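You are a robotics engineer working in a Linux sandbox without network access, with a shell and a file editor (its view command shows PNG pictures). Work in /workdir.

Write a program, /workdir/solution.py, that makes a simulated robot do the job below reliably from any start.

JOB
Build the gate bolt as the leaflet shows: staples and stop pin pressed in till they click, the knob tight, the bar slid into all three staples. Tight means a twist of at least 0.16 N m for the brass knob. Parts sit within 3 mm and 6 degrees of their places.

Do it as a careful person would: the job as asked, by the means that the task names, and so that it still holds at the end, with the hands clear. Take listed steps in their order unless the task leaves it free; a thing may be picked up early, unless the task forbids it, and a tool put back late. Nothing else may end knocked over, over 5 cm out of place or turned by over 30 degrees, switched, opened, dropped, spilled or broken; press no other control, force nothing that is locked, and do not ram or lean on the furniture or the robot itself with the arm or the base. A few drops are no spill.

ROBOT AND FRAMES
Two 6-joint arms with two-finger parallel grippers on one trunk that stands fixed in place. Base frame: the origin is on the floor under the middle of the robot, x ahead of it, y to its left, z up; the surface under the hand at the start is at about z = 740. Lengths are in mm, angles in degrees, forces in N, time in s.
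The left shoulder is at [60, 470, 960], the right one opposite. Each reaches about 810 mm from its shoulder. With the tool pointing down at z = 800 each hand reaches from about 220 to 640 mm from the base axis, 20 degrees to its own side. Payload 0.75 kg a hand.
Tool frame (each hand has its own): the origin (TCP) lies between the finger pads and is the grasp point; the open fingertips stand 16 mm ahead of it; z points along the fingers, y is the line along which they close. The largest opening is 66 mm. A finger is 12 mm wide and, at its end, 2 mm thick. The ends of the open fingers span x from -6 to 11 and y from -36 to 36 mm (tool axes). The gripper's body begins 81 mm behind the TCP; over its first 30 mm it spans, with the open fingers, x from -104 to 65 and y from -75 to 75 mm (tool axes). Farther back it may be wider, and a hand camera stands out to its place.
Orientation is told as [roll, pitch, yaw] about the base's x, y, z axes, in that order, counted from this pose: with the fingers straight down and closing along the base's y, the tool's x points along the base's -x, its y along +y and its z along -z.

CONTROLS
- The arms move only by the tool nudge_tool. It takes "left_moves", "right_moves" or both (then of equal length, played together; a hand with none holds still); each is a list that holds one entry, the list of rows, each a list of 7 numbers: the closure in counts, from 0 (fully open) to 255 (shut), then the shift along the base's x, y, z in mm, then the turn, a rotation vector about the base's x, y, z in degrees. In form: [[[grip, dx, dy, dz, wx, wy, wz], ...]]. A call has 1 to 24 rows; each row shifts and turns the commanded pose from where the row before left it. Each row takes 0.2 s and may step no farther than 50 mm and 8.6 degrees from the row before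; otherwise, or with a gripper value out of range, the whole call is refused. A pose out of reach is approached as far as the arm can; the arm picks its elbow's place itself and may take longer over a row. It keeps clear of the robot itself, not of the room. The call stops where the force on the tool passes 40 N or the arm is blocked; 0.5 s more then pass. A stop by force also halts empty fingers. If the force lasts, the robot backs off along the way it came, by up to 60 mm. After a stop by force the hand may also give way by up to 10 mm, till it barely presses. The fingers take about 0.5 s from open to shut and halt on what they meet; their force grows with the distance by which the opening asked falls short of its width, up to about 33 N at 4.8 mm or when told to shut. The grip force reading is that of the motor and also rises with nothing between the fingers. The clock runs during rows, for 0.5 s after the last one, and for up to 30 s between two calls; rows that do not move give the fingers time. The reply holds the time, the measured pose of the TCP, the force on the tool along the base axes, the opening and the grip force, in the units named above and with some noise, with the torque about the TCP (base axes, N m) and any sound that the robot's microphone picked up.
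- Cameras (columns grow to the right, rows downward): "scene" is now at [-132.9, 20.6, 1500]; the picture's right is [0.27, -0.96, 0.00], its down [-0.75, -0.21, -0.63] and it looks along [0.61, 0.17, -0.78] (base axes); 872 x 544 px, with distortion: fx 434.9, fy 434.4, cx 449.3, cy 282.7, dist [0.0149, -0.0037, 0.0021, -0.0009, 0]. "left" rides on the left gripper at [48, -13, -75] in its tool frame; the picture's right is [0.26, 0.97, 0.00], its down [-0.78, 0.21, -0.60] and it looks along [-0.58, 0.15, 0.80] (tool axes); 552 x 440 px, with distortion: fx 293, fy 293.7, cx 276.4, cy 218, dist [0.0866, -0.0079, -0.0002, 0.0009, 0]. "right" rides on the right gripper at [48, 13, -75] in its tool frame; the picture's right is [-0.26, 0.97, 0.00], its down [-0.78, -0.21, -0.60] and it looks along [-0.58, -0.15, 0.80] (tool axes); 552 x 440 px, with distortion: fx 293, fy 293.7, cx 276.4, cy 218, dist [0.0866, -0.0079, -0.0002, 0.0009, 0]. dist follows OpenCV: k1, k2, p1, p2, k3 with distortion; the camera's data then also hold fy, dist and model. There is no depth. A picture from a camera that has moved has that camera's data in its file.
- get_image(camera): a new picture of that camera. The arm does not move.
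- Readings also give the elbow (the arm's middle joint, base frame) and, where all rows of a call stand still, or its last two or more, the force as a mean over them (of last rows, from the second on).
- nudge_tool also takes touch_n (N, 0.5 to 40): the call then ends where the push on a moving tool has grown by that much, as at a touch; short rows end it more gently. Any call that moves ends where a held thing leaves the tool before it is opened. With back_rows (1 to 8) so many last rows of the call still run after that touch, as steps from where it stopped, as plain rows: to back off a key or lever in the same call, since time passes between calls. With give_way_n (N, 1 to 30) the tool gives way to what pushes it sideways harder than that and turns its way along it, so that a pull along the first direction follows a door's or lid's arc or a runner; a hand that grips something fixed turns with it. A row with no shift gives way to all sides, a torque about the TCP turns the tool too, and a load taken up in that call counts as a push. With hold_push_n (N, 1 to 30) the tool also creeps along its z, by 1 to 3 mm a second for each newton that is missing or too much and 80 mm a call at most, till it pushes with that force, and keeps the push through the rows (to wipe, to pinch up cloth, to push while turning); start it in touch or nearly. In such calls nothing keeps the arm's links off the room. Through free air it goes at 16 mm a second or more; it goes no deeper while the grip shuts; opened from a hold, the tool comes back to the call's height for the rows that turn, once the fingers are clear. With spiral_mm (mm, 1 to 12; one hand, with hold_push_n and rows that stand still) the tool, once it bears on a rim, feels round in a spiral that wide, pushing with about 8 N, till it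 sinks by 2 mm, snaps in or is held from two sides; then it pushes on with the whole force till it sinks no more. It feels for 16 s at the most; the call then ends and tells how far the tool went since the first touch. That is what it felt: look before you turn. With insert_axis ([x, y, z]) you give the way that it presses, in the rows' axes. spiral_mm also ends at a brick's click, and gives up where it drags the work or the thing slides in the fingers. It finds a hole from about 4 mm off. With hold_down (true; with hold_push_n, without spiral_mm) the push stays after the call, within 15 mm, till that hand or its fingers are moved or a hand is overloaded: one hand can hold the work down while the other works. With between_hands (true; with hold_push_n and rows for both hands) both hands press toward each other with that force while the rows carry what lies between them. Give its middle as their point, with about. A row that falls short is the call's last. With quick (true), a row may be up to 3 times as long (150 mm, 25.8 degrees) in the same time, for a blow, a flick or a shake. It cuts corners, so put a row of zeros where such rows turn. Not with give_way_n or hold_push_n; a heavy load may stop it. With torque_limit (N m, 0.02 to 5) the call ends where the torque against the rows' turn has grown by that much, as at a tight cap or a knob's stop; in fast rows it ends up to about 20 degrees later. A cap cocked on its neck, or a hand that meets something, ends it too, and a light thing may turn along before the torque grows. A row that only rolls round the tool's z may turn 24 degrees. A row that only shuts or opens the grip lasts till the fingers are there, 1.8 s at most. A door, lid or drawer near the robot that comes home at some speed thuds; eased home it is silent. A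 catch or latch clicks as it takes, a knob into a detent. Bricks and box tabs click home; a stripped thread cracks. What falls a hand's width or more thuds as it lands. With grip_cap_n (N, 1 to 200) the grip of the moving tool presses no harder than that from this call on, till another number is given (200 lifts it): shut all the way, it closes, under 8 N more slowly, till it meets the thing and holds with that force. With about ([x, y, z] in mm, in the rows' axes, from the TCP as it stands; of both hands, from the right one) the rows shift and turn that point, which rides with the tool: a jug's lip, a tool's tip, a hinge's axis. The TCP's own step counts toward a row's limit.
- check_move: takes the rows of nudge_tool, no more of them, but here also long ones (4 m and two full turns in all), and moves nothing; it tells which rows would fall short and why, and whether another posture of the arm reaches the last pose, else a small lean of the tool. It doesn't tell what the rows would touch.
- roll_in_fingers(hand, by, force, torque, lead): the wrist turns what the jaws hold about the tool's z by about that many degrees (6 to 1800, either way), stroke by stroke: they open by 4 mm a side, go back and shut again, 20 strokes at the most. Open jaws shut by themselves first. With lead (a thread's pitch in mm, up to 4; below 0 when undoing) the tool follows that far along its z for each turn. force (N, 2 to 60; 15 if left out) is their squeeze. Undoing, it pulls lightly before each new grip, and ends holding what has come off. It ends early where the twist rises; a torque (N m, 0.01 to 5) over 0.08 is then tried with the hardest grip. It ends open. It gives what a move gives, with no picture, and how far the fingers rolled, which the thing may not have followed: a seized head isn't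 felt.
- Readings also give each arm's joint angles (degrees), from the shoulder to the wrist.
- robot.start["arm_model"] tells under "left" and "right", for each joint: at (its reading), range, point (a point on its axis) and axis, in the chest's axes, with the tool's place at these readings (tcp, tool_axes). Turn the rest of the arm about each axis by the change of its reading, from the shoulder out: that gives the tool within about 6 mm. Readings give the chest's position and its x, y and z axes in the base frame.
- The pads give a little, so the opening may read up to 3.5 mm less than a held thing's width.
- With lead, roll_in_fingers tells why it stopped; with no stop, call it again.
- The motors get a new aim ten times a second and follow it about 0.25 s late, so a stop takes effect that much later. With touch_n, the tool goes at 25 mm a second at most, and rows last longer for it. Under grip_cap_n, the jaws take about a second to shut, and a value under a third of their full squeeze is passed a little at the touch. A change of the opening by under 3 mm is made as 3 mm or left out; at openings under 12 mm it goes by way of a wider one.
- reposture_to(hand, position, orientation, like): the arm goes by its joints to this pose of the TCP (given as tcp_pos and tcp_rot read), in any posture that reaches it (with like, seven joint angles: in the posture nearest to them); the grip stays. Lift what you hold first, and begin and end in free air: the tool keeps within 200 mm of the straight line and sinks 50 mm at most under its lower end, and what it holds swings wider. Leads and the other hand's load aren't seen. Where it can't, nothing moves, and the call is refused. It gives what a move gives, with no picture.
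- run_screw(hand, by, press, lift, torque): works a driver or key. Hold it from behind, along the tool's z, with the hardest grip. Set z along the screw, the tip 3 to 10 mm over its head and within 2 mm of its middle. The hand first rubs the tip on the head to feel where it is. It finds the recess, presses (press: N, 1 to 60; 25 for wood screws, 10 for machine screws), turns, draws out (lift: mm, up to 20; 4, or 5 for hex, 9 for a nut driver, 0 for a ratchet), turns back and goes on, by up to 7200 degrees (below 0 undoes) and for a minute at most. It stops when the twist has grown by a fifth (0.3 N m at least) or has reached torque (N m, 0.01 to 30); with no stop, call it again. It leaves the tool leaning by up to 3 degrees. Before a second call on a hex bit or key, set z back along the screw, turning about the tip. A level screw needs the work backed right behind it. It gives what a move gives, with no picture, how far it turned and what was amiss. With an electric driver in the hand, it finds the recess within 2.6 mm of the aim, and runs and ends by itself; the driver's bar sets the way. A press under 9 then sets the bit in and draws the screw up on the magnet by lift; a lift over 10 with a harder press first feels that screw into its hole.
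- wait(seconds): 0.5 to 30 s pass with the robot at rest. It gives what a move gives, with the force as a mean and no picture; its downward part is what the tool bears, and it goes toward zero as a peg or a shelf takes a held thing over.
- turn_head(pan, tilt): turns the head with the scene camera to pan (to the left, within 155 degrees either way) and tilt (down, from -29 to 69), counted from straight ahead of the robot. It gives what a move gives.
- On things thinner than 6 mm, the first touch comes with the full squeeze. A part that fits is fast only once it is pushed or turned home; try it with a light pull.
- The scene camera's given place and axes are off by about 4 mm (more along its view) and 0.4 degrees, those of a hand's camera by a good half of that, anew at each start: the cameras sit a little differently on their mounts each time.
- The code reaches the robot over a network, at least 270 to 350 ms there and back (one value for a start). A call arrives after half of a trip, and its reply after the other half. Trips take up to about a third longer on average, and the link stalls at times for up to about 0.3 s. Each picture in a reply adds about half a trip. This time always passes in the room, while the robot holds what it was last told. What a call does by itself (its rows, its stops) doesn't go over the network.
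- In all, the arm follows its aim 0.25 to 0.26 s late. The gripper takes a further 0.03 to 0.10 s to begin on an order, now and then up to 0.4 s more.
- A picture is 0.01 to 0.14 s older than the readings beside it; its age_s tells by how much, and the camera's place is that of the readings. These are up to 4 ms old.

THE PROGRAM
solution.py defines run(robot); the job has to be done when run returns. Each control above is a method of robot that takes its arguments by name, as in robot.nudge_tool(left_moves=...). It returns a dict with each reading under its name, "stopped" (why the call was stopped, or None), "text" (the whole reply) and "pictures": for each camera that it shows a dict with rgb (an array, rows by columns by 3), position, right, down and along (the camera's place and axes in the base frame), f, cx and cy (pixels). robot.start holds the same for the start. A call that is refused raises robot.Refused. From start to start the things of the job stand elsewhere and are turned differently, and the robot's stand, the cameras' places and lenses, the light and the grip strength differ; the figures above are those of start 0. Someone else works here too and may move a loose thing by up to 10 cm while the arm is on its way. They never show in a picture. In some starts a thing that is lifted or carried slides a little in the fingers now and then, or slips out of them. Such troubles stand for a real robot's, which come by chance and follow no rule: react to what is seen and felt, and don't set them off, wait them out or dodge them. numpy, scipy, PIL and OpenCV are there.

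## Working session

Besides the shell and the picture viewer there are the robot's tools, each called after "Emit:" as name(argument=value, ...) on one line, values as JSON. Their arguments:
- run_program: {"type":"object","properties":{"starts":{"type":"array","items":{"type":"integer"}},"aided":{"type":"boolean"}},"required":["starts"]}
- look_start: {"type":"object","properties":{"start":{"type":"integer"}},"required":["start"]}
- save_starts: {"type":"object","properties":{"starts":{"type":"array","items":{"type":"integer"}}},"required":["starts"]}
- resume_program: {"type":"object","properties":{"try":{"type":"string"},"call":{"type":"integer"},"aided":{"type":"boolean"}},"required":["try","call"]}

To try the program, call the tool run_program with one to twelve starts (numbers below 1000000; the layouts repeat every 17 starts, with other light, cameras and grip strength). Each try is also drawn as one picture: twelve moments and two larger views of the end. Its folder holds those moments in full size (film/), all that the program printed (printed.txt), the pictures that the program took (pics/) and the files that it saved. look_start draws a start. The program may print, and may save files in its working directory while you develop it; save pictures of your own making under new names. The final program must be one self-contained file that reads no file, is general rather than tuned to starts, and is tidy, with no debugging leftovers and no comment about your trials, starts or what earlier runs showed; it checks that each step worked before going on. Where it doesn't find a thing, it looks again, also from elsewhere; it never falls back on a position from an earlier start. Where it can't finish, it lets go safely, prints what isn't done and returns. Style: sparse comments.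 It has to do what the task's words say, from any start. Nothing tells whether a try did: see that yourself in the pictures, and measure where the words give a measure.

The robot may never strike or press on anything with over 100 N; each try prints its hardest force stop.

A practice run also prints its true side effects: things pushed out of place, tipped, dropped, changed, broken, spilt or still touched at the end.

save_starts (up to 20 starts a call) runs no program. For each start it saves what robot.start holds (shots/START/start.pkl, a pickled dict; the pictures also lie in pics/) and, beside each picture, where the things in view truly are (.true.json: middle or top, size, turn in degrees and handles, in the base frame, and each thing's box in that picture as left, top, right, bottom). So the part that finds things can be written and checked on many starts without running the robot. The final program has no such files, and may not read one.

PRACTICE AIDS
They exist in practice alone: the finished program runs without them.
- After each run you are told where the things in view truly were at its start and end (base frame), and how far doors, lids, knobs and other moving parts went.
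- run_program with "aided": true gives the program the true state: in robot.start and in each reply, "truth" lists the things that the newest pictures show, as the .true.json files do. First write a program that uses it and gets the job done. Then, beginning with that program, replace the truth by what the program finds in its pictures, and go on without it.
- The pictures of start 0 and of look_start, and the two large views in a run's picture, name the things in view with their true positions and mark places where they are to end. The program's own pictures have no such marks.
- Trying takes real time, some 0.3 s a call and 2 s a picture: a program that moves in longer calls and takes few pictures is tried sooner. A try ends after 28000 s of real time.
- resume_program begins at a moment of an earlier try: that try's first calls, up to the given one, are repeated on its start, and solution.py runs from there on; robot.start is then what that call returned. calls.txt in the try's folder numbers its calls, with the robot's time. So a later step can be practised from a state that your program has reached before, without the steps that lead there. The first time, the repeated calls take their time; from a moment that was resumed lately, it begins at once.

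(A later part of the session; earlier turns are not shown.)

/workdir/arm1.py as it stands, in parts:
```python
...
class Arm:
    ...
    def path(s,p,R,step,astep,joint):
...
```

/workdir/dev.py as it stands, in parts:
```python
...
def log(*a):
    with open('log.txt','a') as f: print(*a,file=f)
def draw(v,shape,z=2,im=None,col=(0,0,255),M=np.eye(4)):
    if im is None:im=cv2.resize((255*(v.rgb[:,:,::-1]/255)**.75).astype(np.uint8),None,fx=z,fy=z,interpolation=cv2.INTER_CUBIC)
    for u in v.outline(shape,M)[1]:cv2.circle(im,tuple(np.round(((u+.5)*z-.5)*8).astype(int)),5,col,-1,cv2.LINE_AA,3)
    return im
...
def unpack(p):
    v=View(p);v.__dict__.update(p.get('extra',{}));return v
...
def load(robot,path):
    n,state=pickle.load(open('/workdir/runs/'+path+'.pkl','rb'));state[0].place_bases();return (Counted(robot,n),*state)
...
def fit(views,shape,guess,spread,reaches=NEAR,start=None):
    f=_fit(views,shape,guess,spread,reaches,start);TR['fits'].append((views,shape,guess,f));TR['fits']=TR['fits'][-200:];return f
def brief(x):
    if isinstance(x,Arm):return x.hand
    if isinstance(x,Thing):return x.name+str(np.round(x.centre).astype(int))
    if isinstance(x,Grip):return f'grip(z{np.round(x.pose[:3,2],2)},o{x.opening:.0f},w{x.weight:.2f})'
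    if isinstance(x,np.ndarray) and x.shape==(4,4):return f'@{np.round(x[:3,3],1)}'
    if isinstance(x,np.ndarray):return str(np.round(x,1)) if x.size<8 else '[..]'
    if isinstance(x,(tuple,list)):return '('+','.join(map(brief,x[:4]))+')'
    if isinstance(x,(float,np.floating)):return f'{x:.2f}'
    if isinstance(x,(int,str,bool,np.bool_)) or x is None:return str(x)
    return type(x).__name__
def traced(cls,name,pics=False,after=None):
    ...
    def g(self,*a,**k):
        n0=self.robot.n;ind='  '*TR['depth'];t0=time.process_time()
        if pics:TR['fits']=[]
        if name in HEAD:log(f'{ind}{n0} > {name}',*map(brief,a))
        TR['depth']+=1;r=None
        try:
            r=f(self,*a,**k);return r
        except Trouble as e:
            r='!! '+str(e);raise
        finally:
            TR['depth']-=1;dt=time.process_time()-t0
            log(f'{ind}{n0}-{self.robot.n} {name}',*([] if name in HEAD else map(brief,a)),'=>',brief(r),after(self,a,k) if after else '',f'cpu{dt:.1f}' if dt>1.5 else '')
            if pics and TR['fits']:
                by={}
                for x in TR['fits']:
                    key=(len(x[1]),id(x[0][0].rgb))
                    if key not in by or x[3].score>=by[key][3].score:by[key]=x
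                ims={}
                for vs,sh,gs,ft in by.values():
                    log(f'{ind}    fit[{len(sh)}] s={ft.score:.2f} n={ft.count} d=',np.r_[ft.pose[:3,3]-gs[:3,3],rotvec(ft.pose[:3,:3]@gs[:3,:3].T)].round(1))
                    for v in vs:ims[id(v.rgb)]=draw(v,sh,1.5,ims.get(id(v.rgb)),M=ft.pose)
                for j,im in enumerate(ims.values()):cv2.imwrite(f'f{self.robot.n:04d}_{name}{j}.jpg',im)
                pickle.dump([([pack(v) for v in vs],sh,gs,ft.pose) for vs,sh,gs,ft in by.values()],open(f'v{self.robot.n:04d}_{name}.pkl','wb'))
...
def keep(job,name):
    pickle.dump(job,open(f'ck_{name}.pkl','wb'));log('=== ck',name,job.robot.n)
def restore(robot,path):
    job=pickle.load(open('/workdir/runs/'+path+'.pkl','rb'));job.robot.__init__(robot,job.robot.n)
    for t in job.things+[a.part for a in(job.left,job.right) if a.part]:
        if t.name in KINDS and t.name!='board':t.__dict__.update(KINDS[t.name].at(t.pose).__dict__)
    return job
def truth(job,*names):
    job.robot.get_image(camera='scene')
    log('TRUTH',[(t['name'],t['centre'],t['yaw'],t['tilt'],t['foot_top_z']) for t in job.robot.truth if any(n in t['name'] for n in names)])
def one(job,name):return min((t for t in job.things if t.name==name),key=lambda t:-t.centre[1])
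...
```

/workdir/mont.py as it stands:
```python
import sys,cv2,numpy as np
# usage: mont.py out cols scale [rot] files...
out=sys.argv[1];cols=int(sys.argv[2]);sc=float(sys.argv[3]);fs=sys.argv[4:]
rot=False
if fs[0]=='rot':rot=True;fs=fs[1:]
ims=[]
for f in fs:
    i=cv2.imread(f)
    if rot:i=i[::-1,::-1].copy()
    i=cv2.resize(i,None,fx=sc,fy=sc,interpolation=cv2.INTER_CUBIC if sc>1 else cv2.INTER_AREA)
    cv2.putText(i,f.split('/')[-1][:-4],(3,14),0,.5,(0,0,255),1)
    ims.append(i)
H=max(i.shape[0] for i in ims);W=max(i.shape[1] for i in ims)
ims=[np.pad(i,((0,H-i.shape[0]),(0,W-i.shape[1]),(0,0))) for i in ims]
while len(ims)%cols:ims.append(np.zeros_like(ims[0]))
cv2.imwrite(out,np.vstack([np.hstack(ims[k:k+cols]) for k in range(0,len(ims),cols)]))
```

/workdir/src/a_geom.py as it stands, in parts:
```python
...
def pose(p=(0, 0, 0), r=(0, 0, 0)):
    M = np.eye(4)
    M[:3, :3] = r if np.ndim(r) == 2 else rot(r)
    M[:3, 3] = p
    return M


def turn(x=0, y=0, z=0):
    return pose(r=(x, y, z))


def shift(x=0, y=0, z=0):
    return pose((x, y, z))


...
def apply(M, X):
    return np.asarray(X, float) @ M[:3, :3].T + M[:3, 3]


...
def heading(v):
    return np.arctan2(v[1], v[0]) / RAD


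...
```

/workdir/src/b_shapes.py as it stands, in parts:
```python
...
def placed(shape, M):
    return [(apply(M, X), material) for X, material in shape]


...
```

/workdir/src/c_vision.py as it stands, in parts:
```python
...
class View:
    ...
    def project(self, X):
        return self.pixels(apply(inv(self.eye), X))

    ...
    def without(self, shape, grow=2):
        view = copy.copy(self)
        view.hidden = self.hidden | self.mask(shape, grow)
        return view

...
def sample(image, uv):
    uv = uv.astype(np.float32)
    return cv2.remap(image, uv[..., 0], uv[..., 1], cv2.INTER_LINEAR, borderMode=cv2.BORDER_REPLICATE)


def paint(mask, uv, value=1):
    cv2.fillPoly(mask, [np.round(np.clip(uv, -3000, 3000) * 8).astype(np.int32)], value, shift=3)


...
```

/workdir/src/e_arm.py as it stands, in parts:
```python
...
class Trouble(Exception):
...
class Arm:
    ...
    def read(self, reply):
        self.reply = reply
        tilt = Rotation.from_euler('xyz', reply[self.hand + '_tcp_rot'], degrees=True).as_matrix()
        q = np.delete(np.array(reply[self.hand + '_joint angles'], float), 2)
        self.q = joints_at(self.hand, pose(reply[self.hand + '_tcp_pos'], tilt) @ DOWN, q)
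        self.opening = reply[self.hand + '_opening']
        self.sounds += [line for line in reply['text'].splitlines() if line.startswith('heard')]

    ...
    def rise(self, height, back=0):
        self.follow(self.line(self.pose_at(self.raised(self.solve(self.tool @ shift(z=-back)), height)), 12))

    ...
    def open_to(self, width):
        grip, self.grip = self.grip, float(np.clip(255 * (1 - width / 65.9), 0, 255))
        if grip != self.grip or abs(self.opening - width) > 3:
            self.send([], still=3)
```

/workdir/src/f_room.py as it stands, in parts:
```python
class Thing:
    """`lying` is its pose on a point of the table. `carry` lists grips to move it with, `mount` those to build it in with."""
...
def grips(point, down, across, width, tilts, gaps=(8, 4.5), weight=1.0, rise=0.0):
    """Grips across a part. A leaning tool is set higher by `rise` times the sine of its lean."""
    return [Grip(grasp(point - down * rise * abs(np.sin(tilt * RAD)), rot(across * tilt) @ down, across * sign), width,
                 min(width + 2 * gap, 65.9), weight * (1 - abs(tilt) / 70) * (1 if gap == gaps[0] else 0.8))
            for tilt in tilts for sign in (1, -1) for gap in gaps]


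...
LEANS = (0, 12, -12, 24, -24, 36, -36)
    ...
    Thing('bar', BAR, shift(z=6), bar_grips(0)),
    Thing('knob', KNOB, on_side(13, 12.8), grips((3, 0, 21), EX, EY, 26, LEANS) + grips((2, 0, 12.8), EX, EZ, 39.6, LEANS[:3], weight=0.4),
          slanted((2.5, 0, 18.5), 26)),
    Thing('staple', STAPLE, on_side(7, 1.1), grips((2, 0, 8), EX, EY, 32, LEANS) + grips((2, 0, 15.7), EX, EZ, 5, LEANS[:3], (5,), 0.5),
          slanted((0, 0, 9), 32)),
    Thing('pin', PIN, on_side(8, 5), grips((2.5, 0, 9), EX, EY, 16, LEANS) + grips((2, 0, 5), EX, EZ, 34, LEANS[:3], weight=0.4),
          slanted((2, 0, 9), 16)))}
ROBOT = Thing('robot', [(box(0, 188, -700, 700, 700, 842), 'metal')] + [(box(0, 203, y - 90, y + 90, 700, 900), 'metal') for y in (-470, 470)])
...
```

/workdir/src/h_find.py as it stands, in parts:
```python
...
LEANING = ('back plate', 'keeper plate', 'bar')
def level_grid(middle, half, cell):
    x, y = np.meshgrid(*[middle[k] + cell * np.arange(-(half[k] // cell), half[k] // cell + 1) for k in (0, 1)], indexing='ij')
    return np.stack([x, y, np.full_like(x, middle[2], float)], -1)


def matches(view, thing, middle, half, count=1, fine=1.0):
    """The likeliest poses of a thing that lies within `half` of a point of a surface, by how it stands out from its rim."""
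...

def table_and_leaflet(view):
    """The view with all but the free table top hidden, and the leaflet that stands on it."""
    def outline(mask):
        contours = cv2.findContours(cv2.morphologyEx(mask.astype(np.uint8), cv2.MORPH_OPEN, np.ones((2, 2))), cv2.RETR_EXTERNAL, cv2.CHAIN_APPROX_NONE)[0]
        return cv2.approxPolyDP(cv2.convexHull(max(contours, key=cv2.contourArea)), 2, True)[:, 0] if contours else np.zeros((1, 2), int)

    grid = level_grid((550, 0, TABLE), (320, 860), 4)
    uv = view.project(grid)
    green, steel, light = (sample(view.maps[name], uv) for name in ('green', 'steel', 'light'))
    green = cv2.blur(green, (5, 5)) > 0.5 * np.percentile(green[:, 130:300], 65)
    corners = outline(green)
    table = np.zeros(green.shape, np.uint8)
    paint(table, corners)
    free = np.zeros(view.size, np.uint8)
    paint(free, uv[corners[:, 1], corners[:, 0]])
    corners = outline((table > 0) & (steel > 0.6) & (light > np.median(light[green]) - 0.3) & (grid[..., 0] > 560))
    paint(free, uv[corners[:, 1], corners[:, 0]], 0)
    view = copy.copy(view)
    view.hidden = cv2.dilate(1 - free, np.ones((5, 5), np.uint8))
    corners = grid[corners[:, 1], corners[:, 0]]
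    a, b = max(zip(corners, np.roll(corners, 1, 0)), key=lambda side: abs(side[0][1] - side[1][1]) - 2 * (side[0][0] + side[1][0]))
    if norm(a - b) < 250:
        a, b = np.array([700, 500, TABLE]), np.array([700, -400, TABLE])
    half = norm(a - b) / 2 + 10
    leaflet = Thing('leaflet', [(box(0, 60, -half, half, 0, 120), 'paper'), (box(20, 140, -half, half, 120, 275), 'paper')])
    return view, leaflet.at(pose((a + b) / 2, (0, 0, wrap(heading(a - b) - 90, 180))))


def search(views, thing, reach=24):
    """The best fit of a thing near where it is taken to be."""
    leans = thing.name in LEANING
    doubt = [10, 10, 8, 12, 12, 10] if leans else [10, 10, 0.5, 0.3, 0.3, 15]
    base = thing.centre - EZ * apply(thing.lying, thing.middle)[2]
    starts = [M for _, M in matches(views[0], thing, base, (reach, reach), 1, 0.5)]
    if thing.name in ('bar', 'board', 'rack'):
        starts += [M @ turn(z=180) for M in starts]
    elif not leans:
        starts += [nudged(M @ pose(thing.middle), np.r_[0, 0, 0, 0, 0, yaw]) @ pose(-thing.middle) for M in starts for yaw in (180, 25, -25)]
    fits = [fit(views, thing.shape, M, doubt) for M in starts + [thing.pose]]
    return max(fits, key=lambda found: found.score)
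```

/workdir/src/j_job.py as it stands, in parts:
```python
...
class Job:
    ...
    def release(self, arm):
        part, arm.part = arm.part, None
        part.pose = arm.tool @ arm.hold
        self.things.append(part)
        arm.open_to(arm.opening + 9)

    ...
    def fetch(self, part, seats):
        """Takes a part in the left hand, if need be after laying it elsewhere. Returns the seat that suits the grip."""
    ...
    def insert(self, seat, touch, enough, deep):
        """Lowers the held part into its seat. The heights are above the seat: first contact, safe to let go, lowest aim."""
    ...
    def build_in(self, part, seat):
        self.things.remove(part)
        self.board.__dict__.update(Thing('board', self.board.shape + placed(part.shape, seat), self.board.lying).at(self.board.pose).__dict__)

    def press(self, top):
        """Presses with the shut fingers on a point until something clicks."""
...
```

View /workdir/v/a.png

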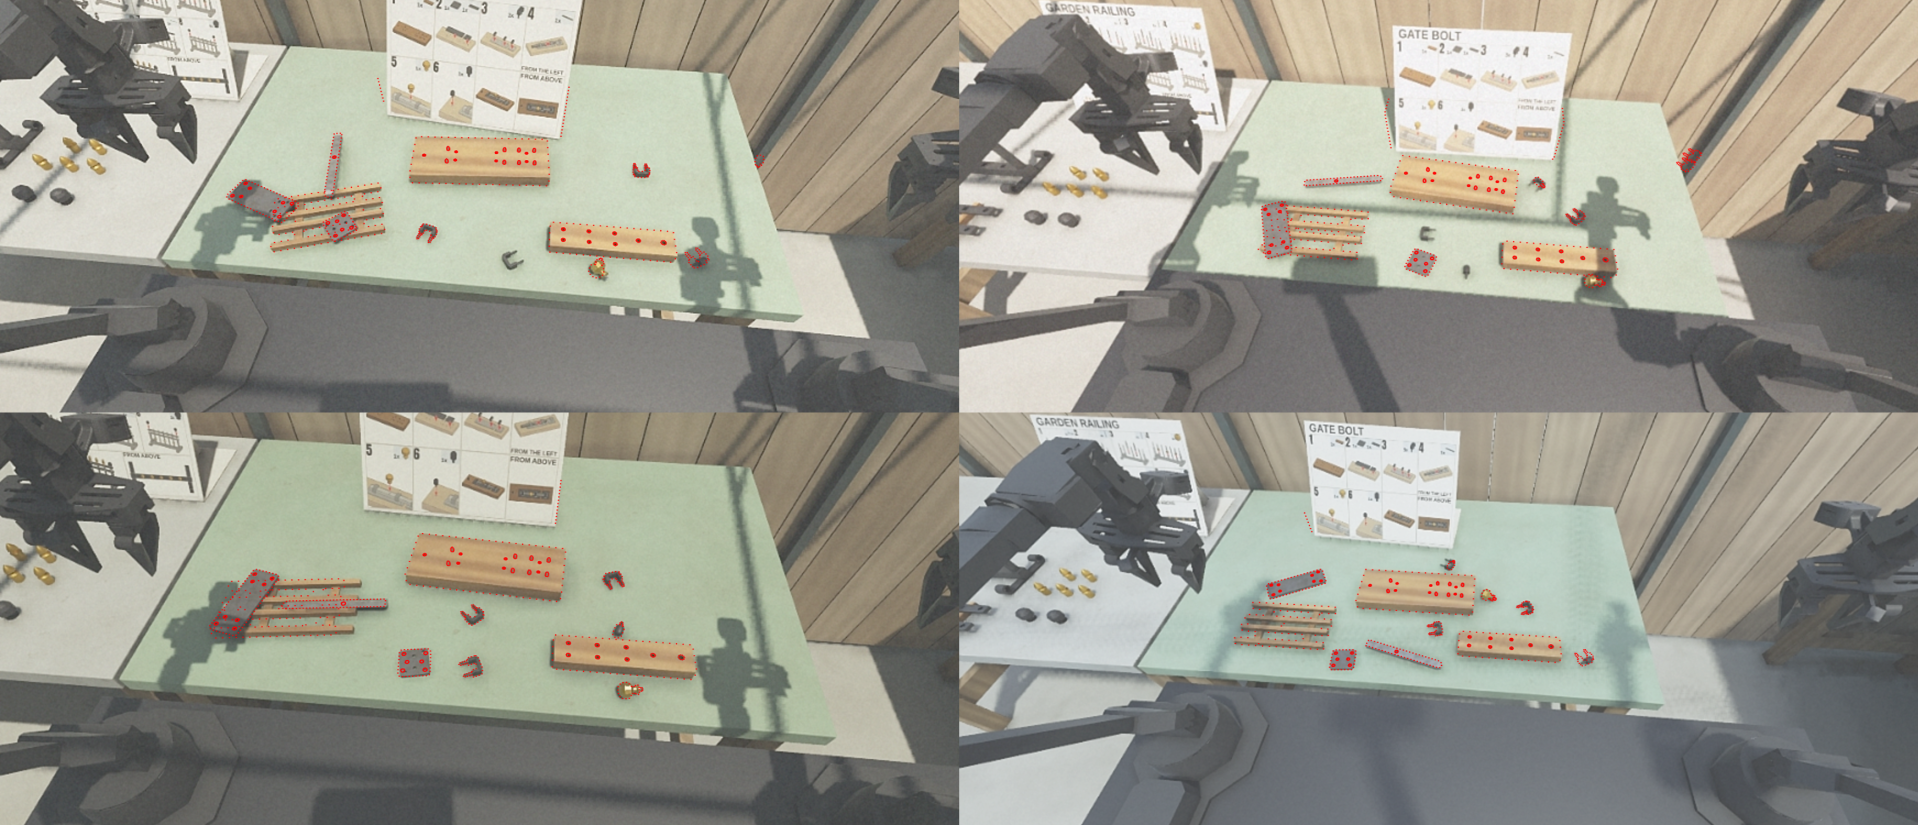

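```bash
cd /workdir && python - <<'E'
p='/workdir/src/h_find.py';s=open(p).read()
a=s.index("def table_and_leaflet");b=s.index("def search(")
s=s[:a]+'''def table_and_leaflet(view):
    """The view with all but the free table top hidden, and the leaflet that stands on it."""
    def hull(mask, size, share):
        mask = cv2.morphologyEx(mask.astype(np.uint8), cv2.MORPH_OPEN, np.ones((size, size)))
        blobs = cv2.findContours(mask, cv2.RETR_EXTERNAL, cv2.CHAIN_APPROX_NONE)[0]
        if not blobs:
            raise Trouble('the table and the leaflet are not in sight')
        least = share * max(map(cv2.contourArea, blobs))
        return cv2.convexHull(np.concatenate([blob for blob in blobs if cv2.contourArea(blob) >= least]))[:, 0]

    grid = level_grid((550, 0, TABLE), (320, 860), 4)
    uv = view.project(grid)
    green, steel, light = (sample(view.maps[name], uv) for name in ('green', 'steel', 'light'))
    green = cv2.blur(green, (5, 5)) > 0.5 * np.percentile(green[:, 130:300], 65)
    light -= np.median(light[green])
    corners = hull(green & (light > -1), 15, 0.1)
    table, free = np.zeros(green.shape, np.uint8), np.zeros(view.size, np.uint8)
    paint(table, corners)
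    paint(free, uv[corners[:, 1], corners[:, 0]])
    corners = hull((table > 0) & (steel > 0.6) & (light > -0.3) & (grid[..., 0] > 560), 2, 1)
    paint(free, uv[corners[:, 1], corners[:, 0]], 0)
    view = copy.copy(view)
    view.hidden = cv2.dilate(1 - free, np.ones((5, 5), np.uint8))
    corners = grid[corners[:, 1], corners[:, 0]]
    feet = [pose(r=(0, 0, yaw)) for yaw in range(-30, 31)]
    foot = min(feet, key=lambda M: np.ptp(np.percentile(apply(inv(M), grid[mask_of(corners, grid)])[:, 0], (0, 12))))
    X = apply(inv(foot), corners)
    X = X[X[:, 0] < X[:, 0].min() + 25]
    y0, y1 = X[:, 1].min() - 10, X[:, 1].max() + 10
    leaflet = Thing('leaflet', [(box(0, 60, y0, y1, 0, 120), 'paper'), (box(20, 140, y0, y1, 120, 275), 'paper')])
    return view, leaflet.at(foot @ shift(X[:, 0].min(), 0, TABLE))


def spot(view, thing, middle, half):
    """A large thing's likeliest pose, and how well it stands out."""
    score, M = matches(view, thing, np.add(middle, (0, 0, 7 * (thing.name in LEANING))), half)[0]
    doubt = [8, 8, 4 if thing.name in LEANING else 1.5, 0.3, 0.3, 8]
    fits = [fit([view], thing.shape, M @ turn(z=yaw), doubt, FINE) for yaw in (0, 180)]
    return score, max(fits, key=lambda found: found.score).pose


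def specks(view, middle, half):
    """Small dark things, the plainest first: their scores and poses as a staple and as a pin."""
    found = sorted((match for name in ('staple', 'pin') for match in
                    [(score, KINDS[name].at(M)) for score, M in matches(view, KINDS[name], middle, half, 8)]), key=lambda match: -match[0])
    groups = []
    for score, thing in found:
        group = next((g for g in groups if norm(next(iter(g.values()))[1].centre - thing.centre) < 24), None)
        if group is None:
            groups.append({thing.name: (score, thing)})
        else:
            group.setdefault(thing.name, (score, thing))
    return groups


'''+s[b:]
s=s.replace("""    corners = grid[corners[:, 1], corners[:, 0]]
    feet = [pose(r=(0, 0, yaw)) for yaw in range(-30, 31)]
    foot = min(feet, key=lambda M: np.ptp(np.percentile(apply(inv(M), grid[mask_of(corners, grid)])[:, 0], (0, 12))))
    X = apply(inv(foot), corners)
""","""    paint(table, corners, 2)
    sheet = grid[table == 2]
    foot = min((turn(z=yaw) for yaw in range(-30, 31)), key=lambda M: np.ptp(np.percentile(sheet @ M[:3, 0], (0, 12))))
    X = apply(inv(foot), sheet)
""")
open(p,'w').write(s)
E
cat > /tmp/det.py <<'E'
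import sys;sys.path.insert(0,'/workdir')
from dev import *
ims=[]
for s in map(int,sys.argv[1:]) if sys.argv[1:] else range(17,34):
    p,T=pickle.load(open(f'/workdir/data/scene_{s}.pkl','rb'));v0=unpack(p);t0=time.time()
    T=[t for t in map(from_truth,T) if t]
    v,leaf=table_and_leaflet(v0);line=f'{s} leaf {leaf.pose[:2,3].round()} {heading(leaf.pose[:,0]):.0f} {leaf.hi[0,1]-leaf.lo[0,1]:.0f}|'
    im=draw(v,leaf.shape[:1] and [(leaf.shape[0][0],'metal')],2,M=leaf.pose);mid,half=np.array([470,50,TABLE]),(220,680)
    err=lambda th:min([norm((t.centre-th.centre)[:2]) for t in T if t.name==th.name]+[999])
    for name in('board','rack','rest','back plate','bar','keeper plate','knob'):
        sc,M=spot(v,KINDS[name],mid,half);th=KINDS[name].at(M);e=err(th)
        line+=f' {name[:4]} {sc:.2f} e{e:.0f}'+('!!' if 20<e<999 else '')
        im=draw(v0,th.shape,2,im,M=th.pose)
        if name=='rest':rest=th
        else:v=v.without(placed(th.shape,th.pose),4)
    v=v.without(placed(rest.shape,rest.pose),2)
    for g in specks(v,mid,half)[:6]:
        c=next(iter(g.values()))[1].centre;t=min(T,key=lambda t:norm(t.centre-c))
        line+=f" {t.name[:2] if norm(t.centre-c)<25 else '--'}:{g.get('staple',[0])[0]:.2f}/{g.get('pin',[0])[0]:.2f}"
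    print(line);ims.append(im[150:900])
sheet(ims[:4],2)
E
python /tmp/det.py
```

```text
17 leaf [664. -82.] -7 455| boar 0.64 e7 rack 0.67 e3 rest 0.50 e12 back 0.57 e15 bar 0.47 e14 keep 0.66 e18 knob 0.52 e17 pi:0.50/0.71 st:0.48/0.46 st:0.44/0.42 st:0.43/0.39 --:0.34/0.00 st:0.34/0.00
18 leaf [754.   0.] 0 460| boar 0.59 e12 rack 0.61 e9 rest 0.44 e14 back 0.34 e9 bar 0.27 e12 keep 0.53 e18 knob 0.49 e12 st:0.43/0.53 st:0.39/0.39 pi:0.25/0.37 st:0.29/0.27 st:0.00/0.17
19 leaf [713.  88.] 7 448| boar 0.74 e8 rack 0.73 e9 rest 0.54 e8 back 0.59 e9 bar 0.54 e6 keep 0.58 e10 knob 0.39 e11 st:0.73/0.65 st:0.59/0.00 pi:0.46/0.55 st:0.54/0.46 st:0.49/0.40 st:0.38/0.00
20 leaf [721. -25.] -2 449| boar 0.69 e6 rack 0.71 e999 rest 0.43 e5 back 0.57 e7 bar 0.59 e9 keep 0.42 e3 knob 0.46 e16 st:0.48/0.45 pi:0.31/0.46 st:0.44/0.45 st:0.42/0.43 st:0.34/0.00 --:0.30/0.34
21 leaf [634.   0.] 0 448| boar 0.67 e2 rack 0.61 e2 rest 0.48 e5 back 0.60 e9 bar 0.29 e8 keep 0.38 e2 knob 0.36 e10 st:0.51/0.51 st:0.38/0.42 pi:0.00/0.38 st:0.32/0.32 st:0.25/0.00 st:0.21/0.00
22 leaf [708. -25.] -2 365| boar 0.69 e7 rack 0.69 e8 rest 0.50 e6 back 0.62 e13 bar 0.41 e9 keep 0.54 e6 knob 0.40 e10 st:0.66/0.59 st:0.55/0.49 st:0.53/0.51 pi:0.34/0.53 --:0.46/0.29 st:0.35/0.00
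23 leaf [693.  48.] 4 445| boar 0.71 e9 rack 0.69 e999 rest 0.40 e10 back 0.62 e13 bar 0.51 e8 keep 0.51 e6 knob 0.48 e9 st:0.45/0.45 st:0.42/0.40 st:0.34/0.33 --:0.24/0.00 st:0.21/0.22
24 leaf [710.   0.] 0 448| boar 0.74 e4 rack 0.71 e2 rest 0.52 e5 back 0.57 e9 bar 0.53 e7 keep 0.55 e10 knob 0.43 e4 st:0.52/0.73 st:0.59/0.56 st:0.51/0.47 --:0.38/0.00 st:0.32/0.00 pi:0.00/0.31
25 leaf [714.  50.] 4 441| boar 0.74 e12 rack 0.74 e10 rest 0.50 e10 back 0.60 e16 bar 0.56 e14 keep 0.46 e11 knob 0.51 e10 st:0.53/0.67 st:0.50/0.57 st:0.48/0.49 pi:0.37/0.48 --:0.32/0.00
26 leaf [734. -13.] -1 448| boar 0.74 e2 rack 0.72 e999 rest 0.43 e4 back 0.58 e12 bar 0.41 e5 keep 0.44 e3 knob 0.55 e4 st:0.52/0.54 st:0.52/0.45 st:0.50/0.48 pi:0.31/0.48 --:0.34/0.00 --:0.32/0.00
27 leaf [726. -38.] -3 453| boar 0.73 e12 rack 0.73 e999 rest 0.58 e9 back 0.51 e5 bar 0.57 e6 keep 0.63 e4 knob 0.53 e13 pi:0.35/0.56 st:0.45/0.45 st:0.40/0.41 st:0.32/0.33 --:0.25/0.00
28 leaf [708.  87.] 7 447| boar 0.73 e5 rack 0.72 e5 rest 0.43 e3 back 0.69 e7 bar 0.50 e9 keep 0.45 e8 knob 0.47 e8 pi:0.34/0.53 st:0.51/0.45 st:0.48/0.48 st:0.46/0.44 st:0.36/0.00 st:0.29/0.00
29 leaf [695. -49.] -4 453| boar 0.71 e9 rack 0.72 e999 rest 0.47 e9 back 0.55 e18 bar 0.42 e5 keep 0.50 e4 knob 0.50 e6 pi:0.27/0.53 st:0.46/0.51 st:0.49/0.50 st:0.26/0.34 --:0.00/0.29 --:0.00/0.26
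30 leaf [739.  39.] 3 453| boar 0.54 e10 rack 0.65 e999 rest 0.40 e9 back 0.59 e15 bar 0.37 e5 keep 0.44 e3 knob 0.34 e17 st:0.40/0.43 pi:0.25/0.39 st:0.37/0.38 st:0.37/0.35 --:0.22/0.00 st:0.00/0.19
31 leaf [684. 145.] 12 384| boar 0.73 e5 rack 0.68 e2 rest 0.52 e7 back 0.66 e7 bar 0.48 e11 keep 0.54 e9 knob 0.45 e3 st:0.58/0.64 st:0.61/0.60 st:0.59/0.57 pi:0.36/0.58 --:0.47/0.26 --:0.42/0.00
32 leaf [710.   0.] 0 444| boar 0.77 e5 rack 0.73 e6 rest 0.45 e3 back 0.60 e7 bar 0.45 e6 keep 0.50 e8 knob 0.56 e4 st:0.58/0.68 pi:0.33/0.52 st:0.52/0.50 st:0.51/0.50 --:0.38/0.35 --:0.32/0.29
33 leaf [736. -64.] -5 450| boar 0.66 e4 rack 0.65 e2 rest 0.41 e999 back 0.57 e13 bar 0.52 e3 keep 0.59 e12 knob 0.43 e4 st:0.49/0.50 pi:0.26/0.47 st:0.41/0.39 st:0.37/0.34 st:0.29/0.00
```

```bash
cd /workdir
cat >> dev.py <<'E'
def resync(a):
    q=a.q.copy();r=a.reply;h=a.hand
    a.read(a.robot.reposture_to(hand=h,position=r[h+'_tcp_pos'],orientation=r[h+'_tcp_rot'],like=r[h+'_joint angles']));a.aim=q;a.bias=a.aim-a.q;log('resync',a.bias)
E
cat > solution.py <<'E'
import sys;sys.path.insert(0,'/workdir')
from dev import *
def run(robot):
    job=restore(robot,'018_start0/ck_back');a=job.left;job.things.append(ROBOT);a.rise(60);resync(a)
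    for x in STAPLE_X:
        p=one(job,'staple');seat=job.fetch(p,[shift(x,0,5)@turn(z=d) for d in(0,180)]);job.insert(seat,16,12,7);job.release(a);a.rise(25,15)
        job.press(apply(job.board.pose@seat,(0,0,19.7)));job.build_in(p,seat);truth(job,'staple','board');keep(job,f'staple{x:.0f}')
E
```

```text
(no output)
```

Emit:
resume_program(try="018_start0", call=148, aided=true)

```text
start 0: the program crashed; ended at 343 s after 15 calls; force stops 0; side effects: none; picture: runs/023_start0/film.png
truly, at the start (base frame, mm): oak show board middle [558.0, 98.0, 758.0], turned -86.0 degrees; back plate middle [403.0, 539.0, 753.0], turned 66.0 degrees; keeper plate middle [351.0, 354.0, 757.0], turned 44.0 degrees; slide bar middle [515.0, 417.0, 754.0], turned -168.0 degrees; guide staple middle [357.0, 183.0, 747.0], turned 163.0 degrees; guide staple middle [573.0, -258.0, 747.0], turned 4.0 degrees; guide staple middle [314.0, 8.0, 747.0], turned -56.0 degrees; brass knob middle [302.0, -158.0, 753.0], turned -145.0 degrees; stop pin middle [343.0, -347.0, 748.0], turned -60.0 degrees; staple rack middle [370.0, -180.0, 752.0], turned -90.0 degrees; plate rest middle [381.0, 389.0, 747.0], turned -72.0 degrees
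truly, at the end (base frame, mm): oak show board middle [514.0, 141.0, 758.0], turned -97.0 degrees; back plate middle [515.0, 150.0, 770.0], turned -97.0 degrees; keeper plate middle [502.0, 39.0, 770.0], turned -97.0 degrees; slide bar middle [515.0, 417.0, 754.0], turned -168.0 degrees; guide staple middle [350.0, 179.0, 747.0], turned 147.0 degrees; guide staple middle [573.0, -258.0, 747.0], turned 4.0 degrees; guide staple middle [314.0, 8.0, 747.0], turned -56.0 degrees; brass knob middle [302.0, -158.0, 753.0], turned -145.0 degrees; stop pin middle [343.0, -347.0, 748.0], turned -60.0 degrees; plate rest middle [382.0, 389.0, 747.0], turned -72.0 degrees; staple rack middle [370.0, -180.0, 752.0], turned -90.0 degrees; leaflet middle [770.0, 124.0, 873.0], turned -96.0 degrees
Traceback (most recent call last):
  File "solution.py", line 6, in run
    p=one(job,'staple');seat=job.fetch(p,[shift(x,0,5)@turn(z=d) for d in(0,180)]);job.insert(seat,16,12,7);job.release(a);a.rise(25,15)
                             ~~~~~~~~~^^^^^^^^^^^^^^^^^^^^^^^^^^^^^^^^^^^^^^^^^^^^
  File "/workdir/dev.py", line 99, in g
    r=f(self,*a,**k);return r
  File "/workdir/src/j_job.py", line 179, in fetch
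    self.move(part)
    ~~~~~~~~~^^^^^^
  File "/workdir/dev.py", line 99, in g
    r=f(self,*a,**k);return r
  File "/workdir/src/j_job.py", line 168, in move
    self.pick(arm, part, grip)
    ~~~~~~~~~^^^^^^^^^^^^^^^^^
  File "/workdir/dev.py", line 99, in g
    r=f(self,*a,**k);return r
  File "/workdir/src/j_job.py", line 97, in pick
    arm.rise(35)
    ~~~~~~~~^^^^
  File "/workdir/src/e_arm.py", line 187, in rise
    self.follow(self.line(self.pose_at(self.raised(self.solve(self.tool @ shift(z=-back)), height)), 12))
    ~~~~~~~~~~~^^^^^^^^^^^^^^^^^^^^^^^^^^^^^^^^^^^^^^^^^^^^^^^^^^^^^^^^^^^^^^^^^^^^^^^^^^^^^^^^^^^^^^^^^^
  File "/workdir/src/e_arm.py", line 92, in follow
    raise Trouble(f'the {self.hand} arm was stopped: {stopped}')
dev.Trouble: the left arm was stopped: stopped in row 6 (left hand): the held thing left the tool; the commanded pose is now the measured one
```

```bash
cd /workdir && python - <<'E'
p='dev.py';s=open(p).read()
s=s.replace("""    if isinstance(x,(tuple,list)):return""","""    if isinstance(x,list) and len(x)>4:return ''
    if isinstance(x,(tuple,list)):return""").replace("""            log(f'{ind}{n0}-{self.robot.n} {name}'""","""            if self.robot.n>n0 or name not in('park','open_to'):log(f'{ind}{n0}-{self.robot.n} {name}'""")
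open(p,'w').write(s)
E
cat > L <<'E'
#!/bin/bash
# L run [grep -v pattern]
cat /workdir/runs/$1*/log.txt | grep -Ev "park .* None|${2:-zzzz}" | sed 's/(board[^)]*) //; s/=> None//; s/  */ /2g' | cut -c1-${W:-170}
E
chmod +x L; ./L 023 'open_to|travel'
```

```text
       send 149 9 aim [ 35.4 45.7 52.5 1.1 79.1 -64.6] q [ 36.1 47.8 48.3 -1.3 82.9 -62.7] raw [36.1, 47.8, 0.0, 48.3, -1.4, 82.8, -62.7] ["left joints allow a turn about
resync [-0.01 -0.48 -0.25 0.08 0.01 -0.03]
150 > fetch staple[357 183 747] (@[-55. 0. 5.],@[-55. 0. 5.])
  150-153 locate left staple[357 183 747] 
      fit[5] s=0.61 n=103 d= [ 0.3 -0.3 -0.1 -0. -0. -2. ]
  153-153 plan_mount staple[357 183 747] (@[-55. 0. 5.],@[-55. 0. 5.]) 
  153 > move staple[357 183 747]
    153-153 plan_move staple[357 183 747] () => (left,grip(z[1. 0. 0.],o48,w1.00),@[351.6 191. 747. ]) 
    153 > pick left staple[357 183 747] grip(z[1. 0. 0.],o48,w1.00)
      156-156 confirm View staple[357 183 747] 
          fit[5] s=0.80 n=152 d= [ 0.2 0.3 -0.1 0. 0. 0.5]
      156-157 settle @[367.4 180. 771. ] 1.50 3 => True miss [-0.1 0.4 -0.4 0.1 -0. 0.1] F[1.6, -2.1, -0.4] 
      157-161 settle @[367.4 180. 761. ] 1.00 0.70 => False miss [ 1.4 -0.7 -0.2 -0.1 -0.3 -0.2] F[-2.6, 1.8, -0.4] 
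      *** 163 [] stopped in row 6 (left hand): the held thing left the tool; the commanded pose is now the measured one
    153-163 pick => !! the left arm was stopped: stopped in row 6 (left hand): the held thing left the tool; the commanded pose is now the measured one 
  153-163 move => !! the left arm was stopped: stopped in row 6 (left hand): the held thing left the tool; the commanded pose is now the measured one 
150-163 fetch => !! the left arm was stopped: stopped in row 6 (left hand): the held thing left the tool; the commanded pose is now the measured one 
```

```bash
cd /workdir && grep open_to runs/023_start0/log.txt; tail -5 runs/023_start0/calls.txt; python mont.py v/a.png 3 0.7 runs/023_start0/f0156_confirm0.jpg runs/023_start0/film/09* runs/023_start0/film/11*
```

```text
    150-151 open_to 66 => None o=63.7 
      153-154 open_to 48 => None o=47.7 
      161-162 open_to 0 => None o=31.0 
159 335.1 s nudge_tool
160 336.8 s nudge_tool
161 338.5 s nudge_tool
162 340.1 s nudge_tool
163 342.4 s nudge_tool
```

View /workdir/v/a.png

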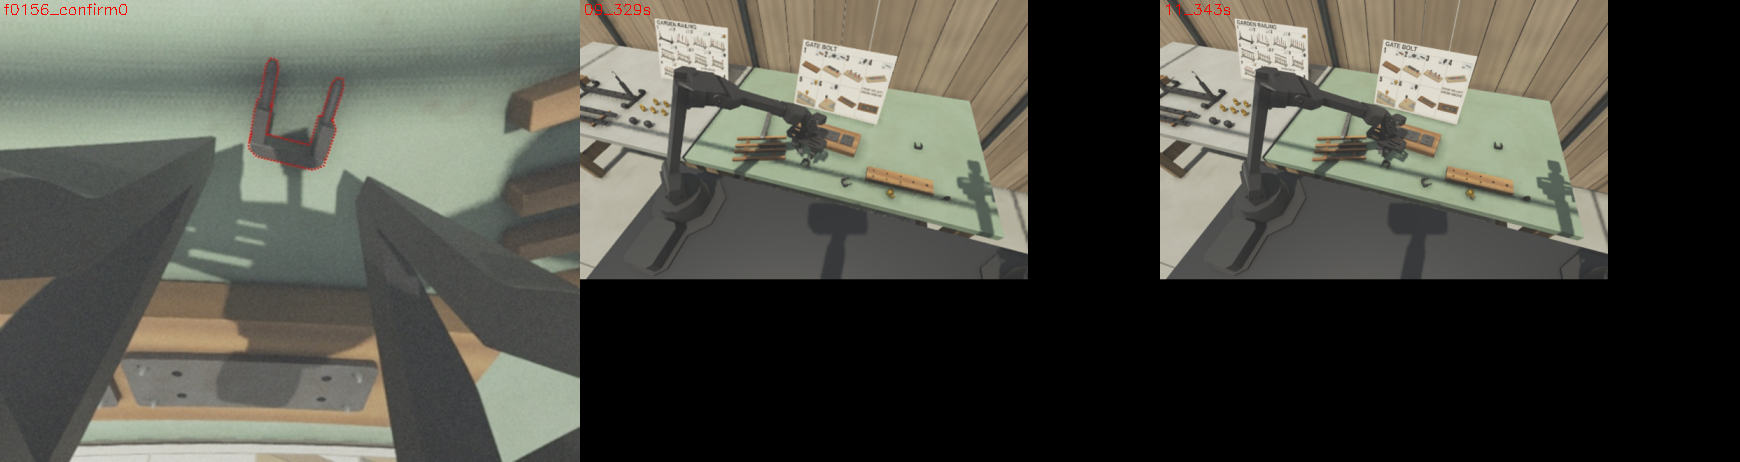

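```bash
cd /workdir && python - <<'E'
p='src/f_room.py';s=open(p).read()
s=s.replace("grips((2, 0, 8), EX, EY, 32, LEANS) + grips((2, 0, 15.7), EX, EZ, 5, LEANS[:3], (5,), 0.5)","grips((5, 0, 8), EX, EY, 32, LEANS, rise=4.9) + grips((4, 0, 15.7), EX, EZ, 5, LEANS[:3], (5,), 0.5)")
s=s.replace("grips((2.5, 0, 9), EX, EY, 16, LEANS)","grips((5, 0, 9), EX, EY, 16, LEANS, rise=3)").replace("grips((3, 0, 21), EX, EY, 26, LEANS)","grips((7, 0, 21), EX, EY, 26, LEANS)")
open(p,'w').write(s)
E
cat >> dev.py <<'E'
def retry(job,f,n=3):
    for k in range(n):
        try:return f()
        except Trouble as e:
            log('TROUBLE',e)
            if k==n-1:raise
            for a in(job.left,job.right):
                if a.part:
                    if a.opening>3:raise
                    job.things.append(a.part);a.part=None
                if a.tip[2]<830:a.open_to(40);a.rise(40)
E
cat > solution.py <<'E'
import sys;sys.path.insert(0,'/workdir')
from dev import *
def run(robot):
    job=restore(robot,'018_start0/ck_back');a=job.left;job.things.append(ROBOT);a.rise(60);resync(a)
    for x in STAPLE_X:
        p=one(job,'staple');seat=retry(job,lambda:job.fetch(p,[shift(x,0,5)@turn(z=d) for d in(0,180)]));job.insert(seat,16,12,7);job.release(a);a.rise(25,15)
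        job.press(apply(job.board.pose@seat,(0,0,19.7)));job.build_in(p,seat);truth(job,'staple','board');keep(job,f'staple{x:.0f}')
E
```

```text
(no output)
```

Emit:
resume_program(try="018_start0", call=148, aided=true)

```text
start 0: the program crashed; ended at 640 s after 157 calls; force stops 0; side effects: none; picture: runs/024_start0/film.png
truly, at the start (base frame, mm): oak show board middle [558.0, 98.0, 758.0], turned -86.0 degrees; back plate middle [403.0, 539.0, 753.0], turned 66.0 degrees; keeper plate middle [351.0, 354.0, 757.0], turned 44.0 degrees; slide bar middle [515.0, 417.0, 754.0], turned -168.0 degrees; guide staple middle [357.0, 183.0, 747.0], turned 163.0 degrees; guide staple middle [573.0, -258.0, 747.0], turned 4.0 degrees; guide staple middle [314.0, 8.0, 747.0], turned -56.0 degrees; brass knob middle [302.0, -158.0, 753.0], turned -145.0 degrees; stop pin middle [343.0, -347.0, 748.0], turned -60.0 degrees; staple rack middle [370.0, -180.0, 752.0], turned -90.0 degrees; plate rest middle [381.0, 389.0, 747.0], turned -72.0 degrees
truly, at the end (base frame, mm): oak show board middle [514.0, 141.0, 758.0], turned -97.0 degrees; back plate middle [515.0, 150.0, 770.0], turned -97.0 degrees; keeper plate middle [502.0, 39.0, 770.0], turned -97.0 degrees; slide bar middle [515.0, 417.0, 754.0], turned -168.0 degrees; guide staple middle [520.0, 195.0, 774.0], turned 83.0 degrees; guide staple middle [456.0, -77.0, 747.0], turned 59.0 degrees; guide staple middle [509.0, 106.0, 774.0], turned 83.0 degrees; brass knob middle [302.0, -158.0, 753.0], turned -145.0 degrees; stop pin middle [343.0, -347.0, 748.0], turned -60.0 degrees; staple rack middle [370.0, -180.0, 752.0], turned -90.0 degrees; leaflet middle [770.0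, 124.0, 873.0], turned -96.0 degrees; plate rest middle [382.0, 389.0, 747.0], turned -72.0 degrees
Traceback (most recent call last):
  File "solution.py", line 6, in run
    p=one(job,'staple');seat=retry(job,lambda:job.fetch(p,[shift(x,0,5)@turn(z=d) for d in(0,180)]));job.insert(seat,16,12,7);job.release(a);a.rise(25,15)
                                                                                                     ~~~~~~~~~~^^^^^^^^^^^^^^
  File "/workdir/dev.py", line 100, in g
    r=f(self,*a,**k);return r
  File "/workdir/src/j_job.py", line 194, in insert
    arm.travel(self.over(seat, touch + 28), self.things)
    ~~~~~~~~~~^^^^^^^^^^^^^^^^^^^^^^^^^^^^^^^^^^^^^^^^^^
  File "/workdir/dev.py", line 100, in g
    r=f(self,*a,**k);return r
  File "/workdir/src/e_arm.py", line 141, in travel
    self.follow(self.route(goal, things))
    ~~~~~~~~~~~^^^^^^^^^^^^^^^^^^^^^^^^^^
  File "/workdir/src/e_arm.py", line 92, in follow
    raise Trouble(f'the {self.hand} arm was stopped: {stopped}')
dev.Trouble: the left arm was stopped: stopped in row 17 (left hand): the held thing left the tool; the commanded pose is now the measured one
```

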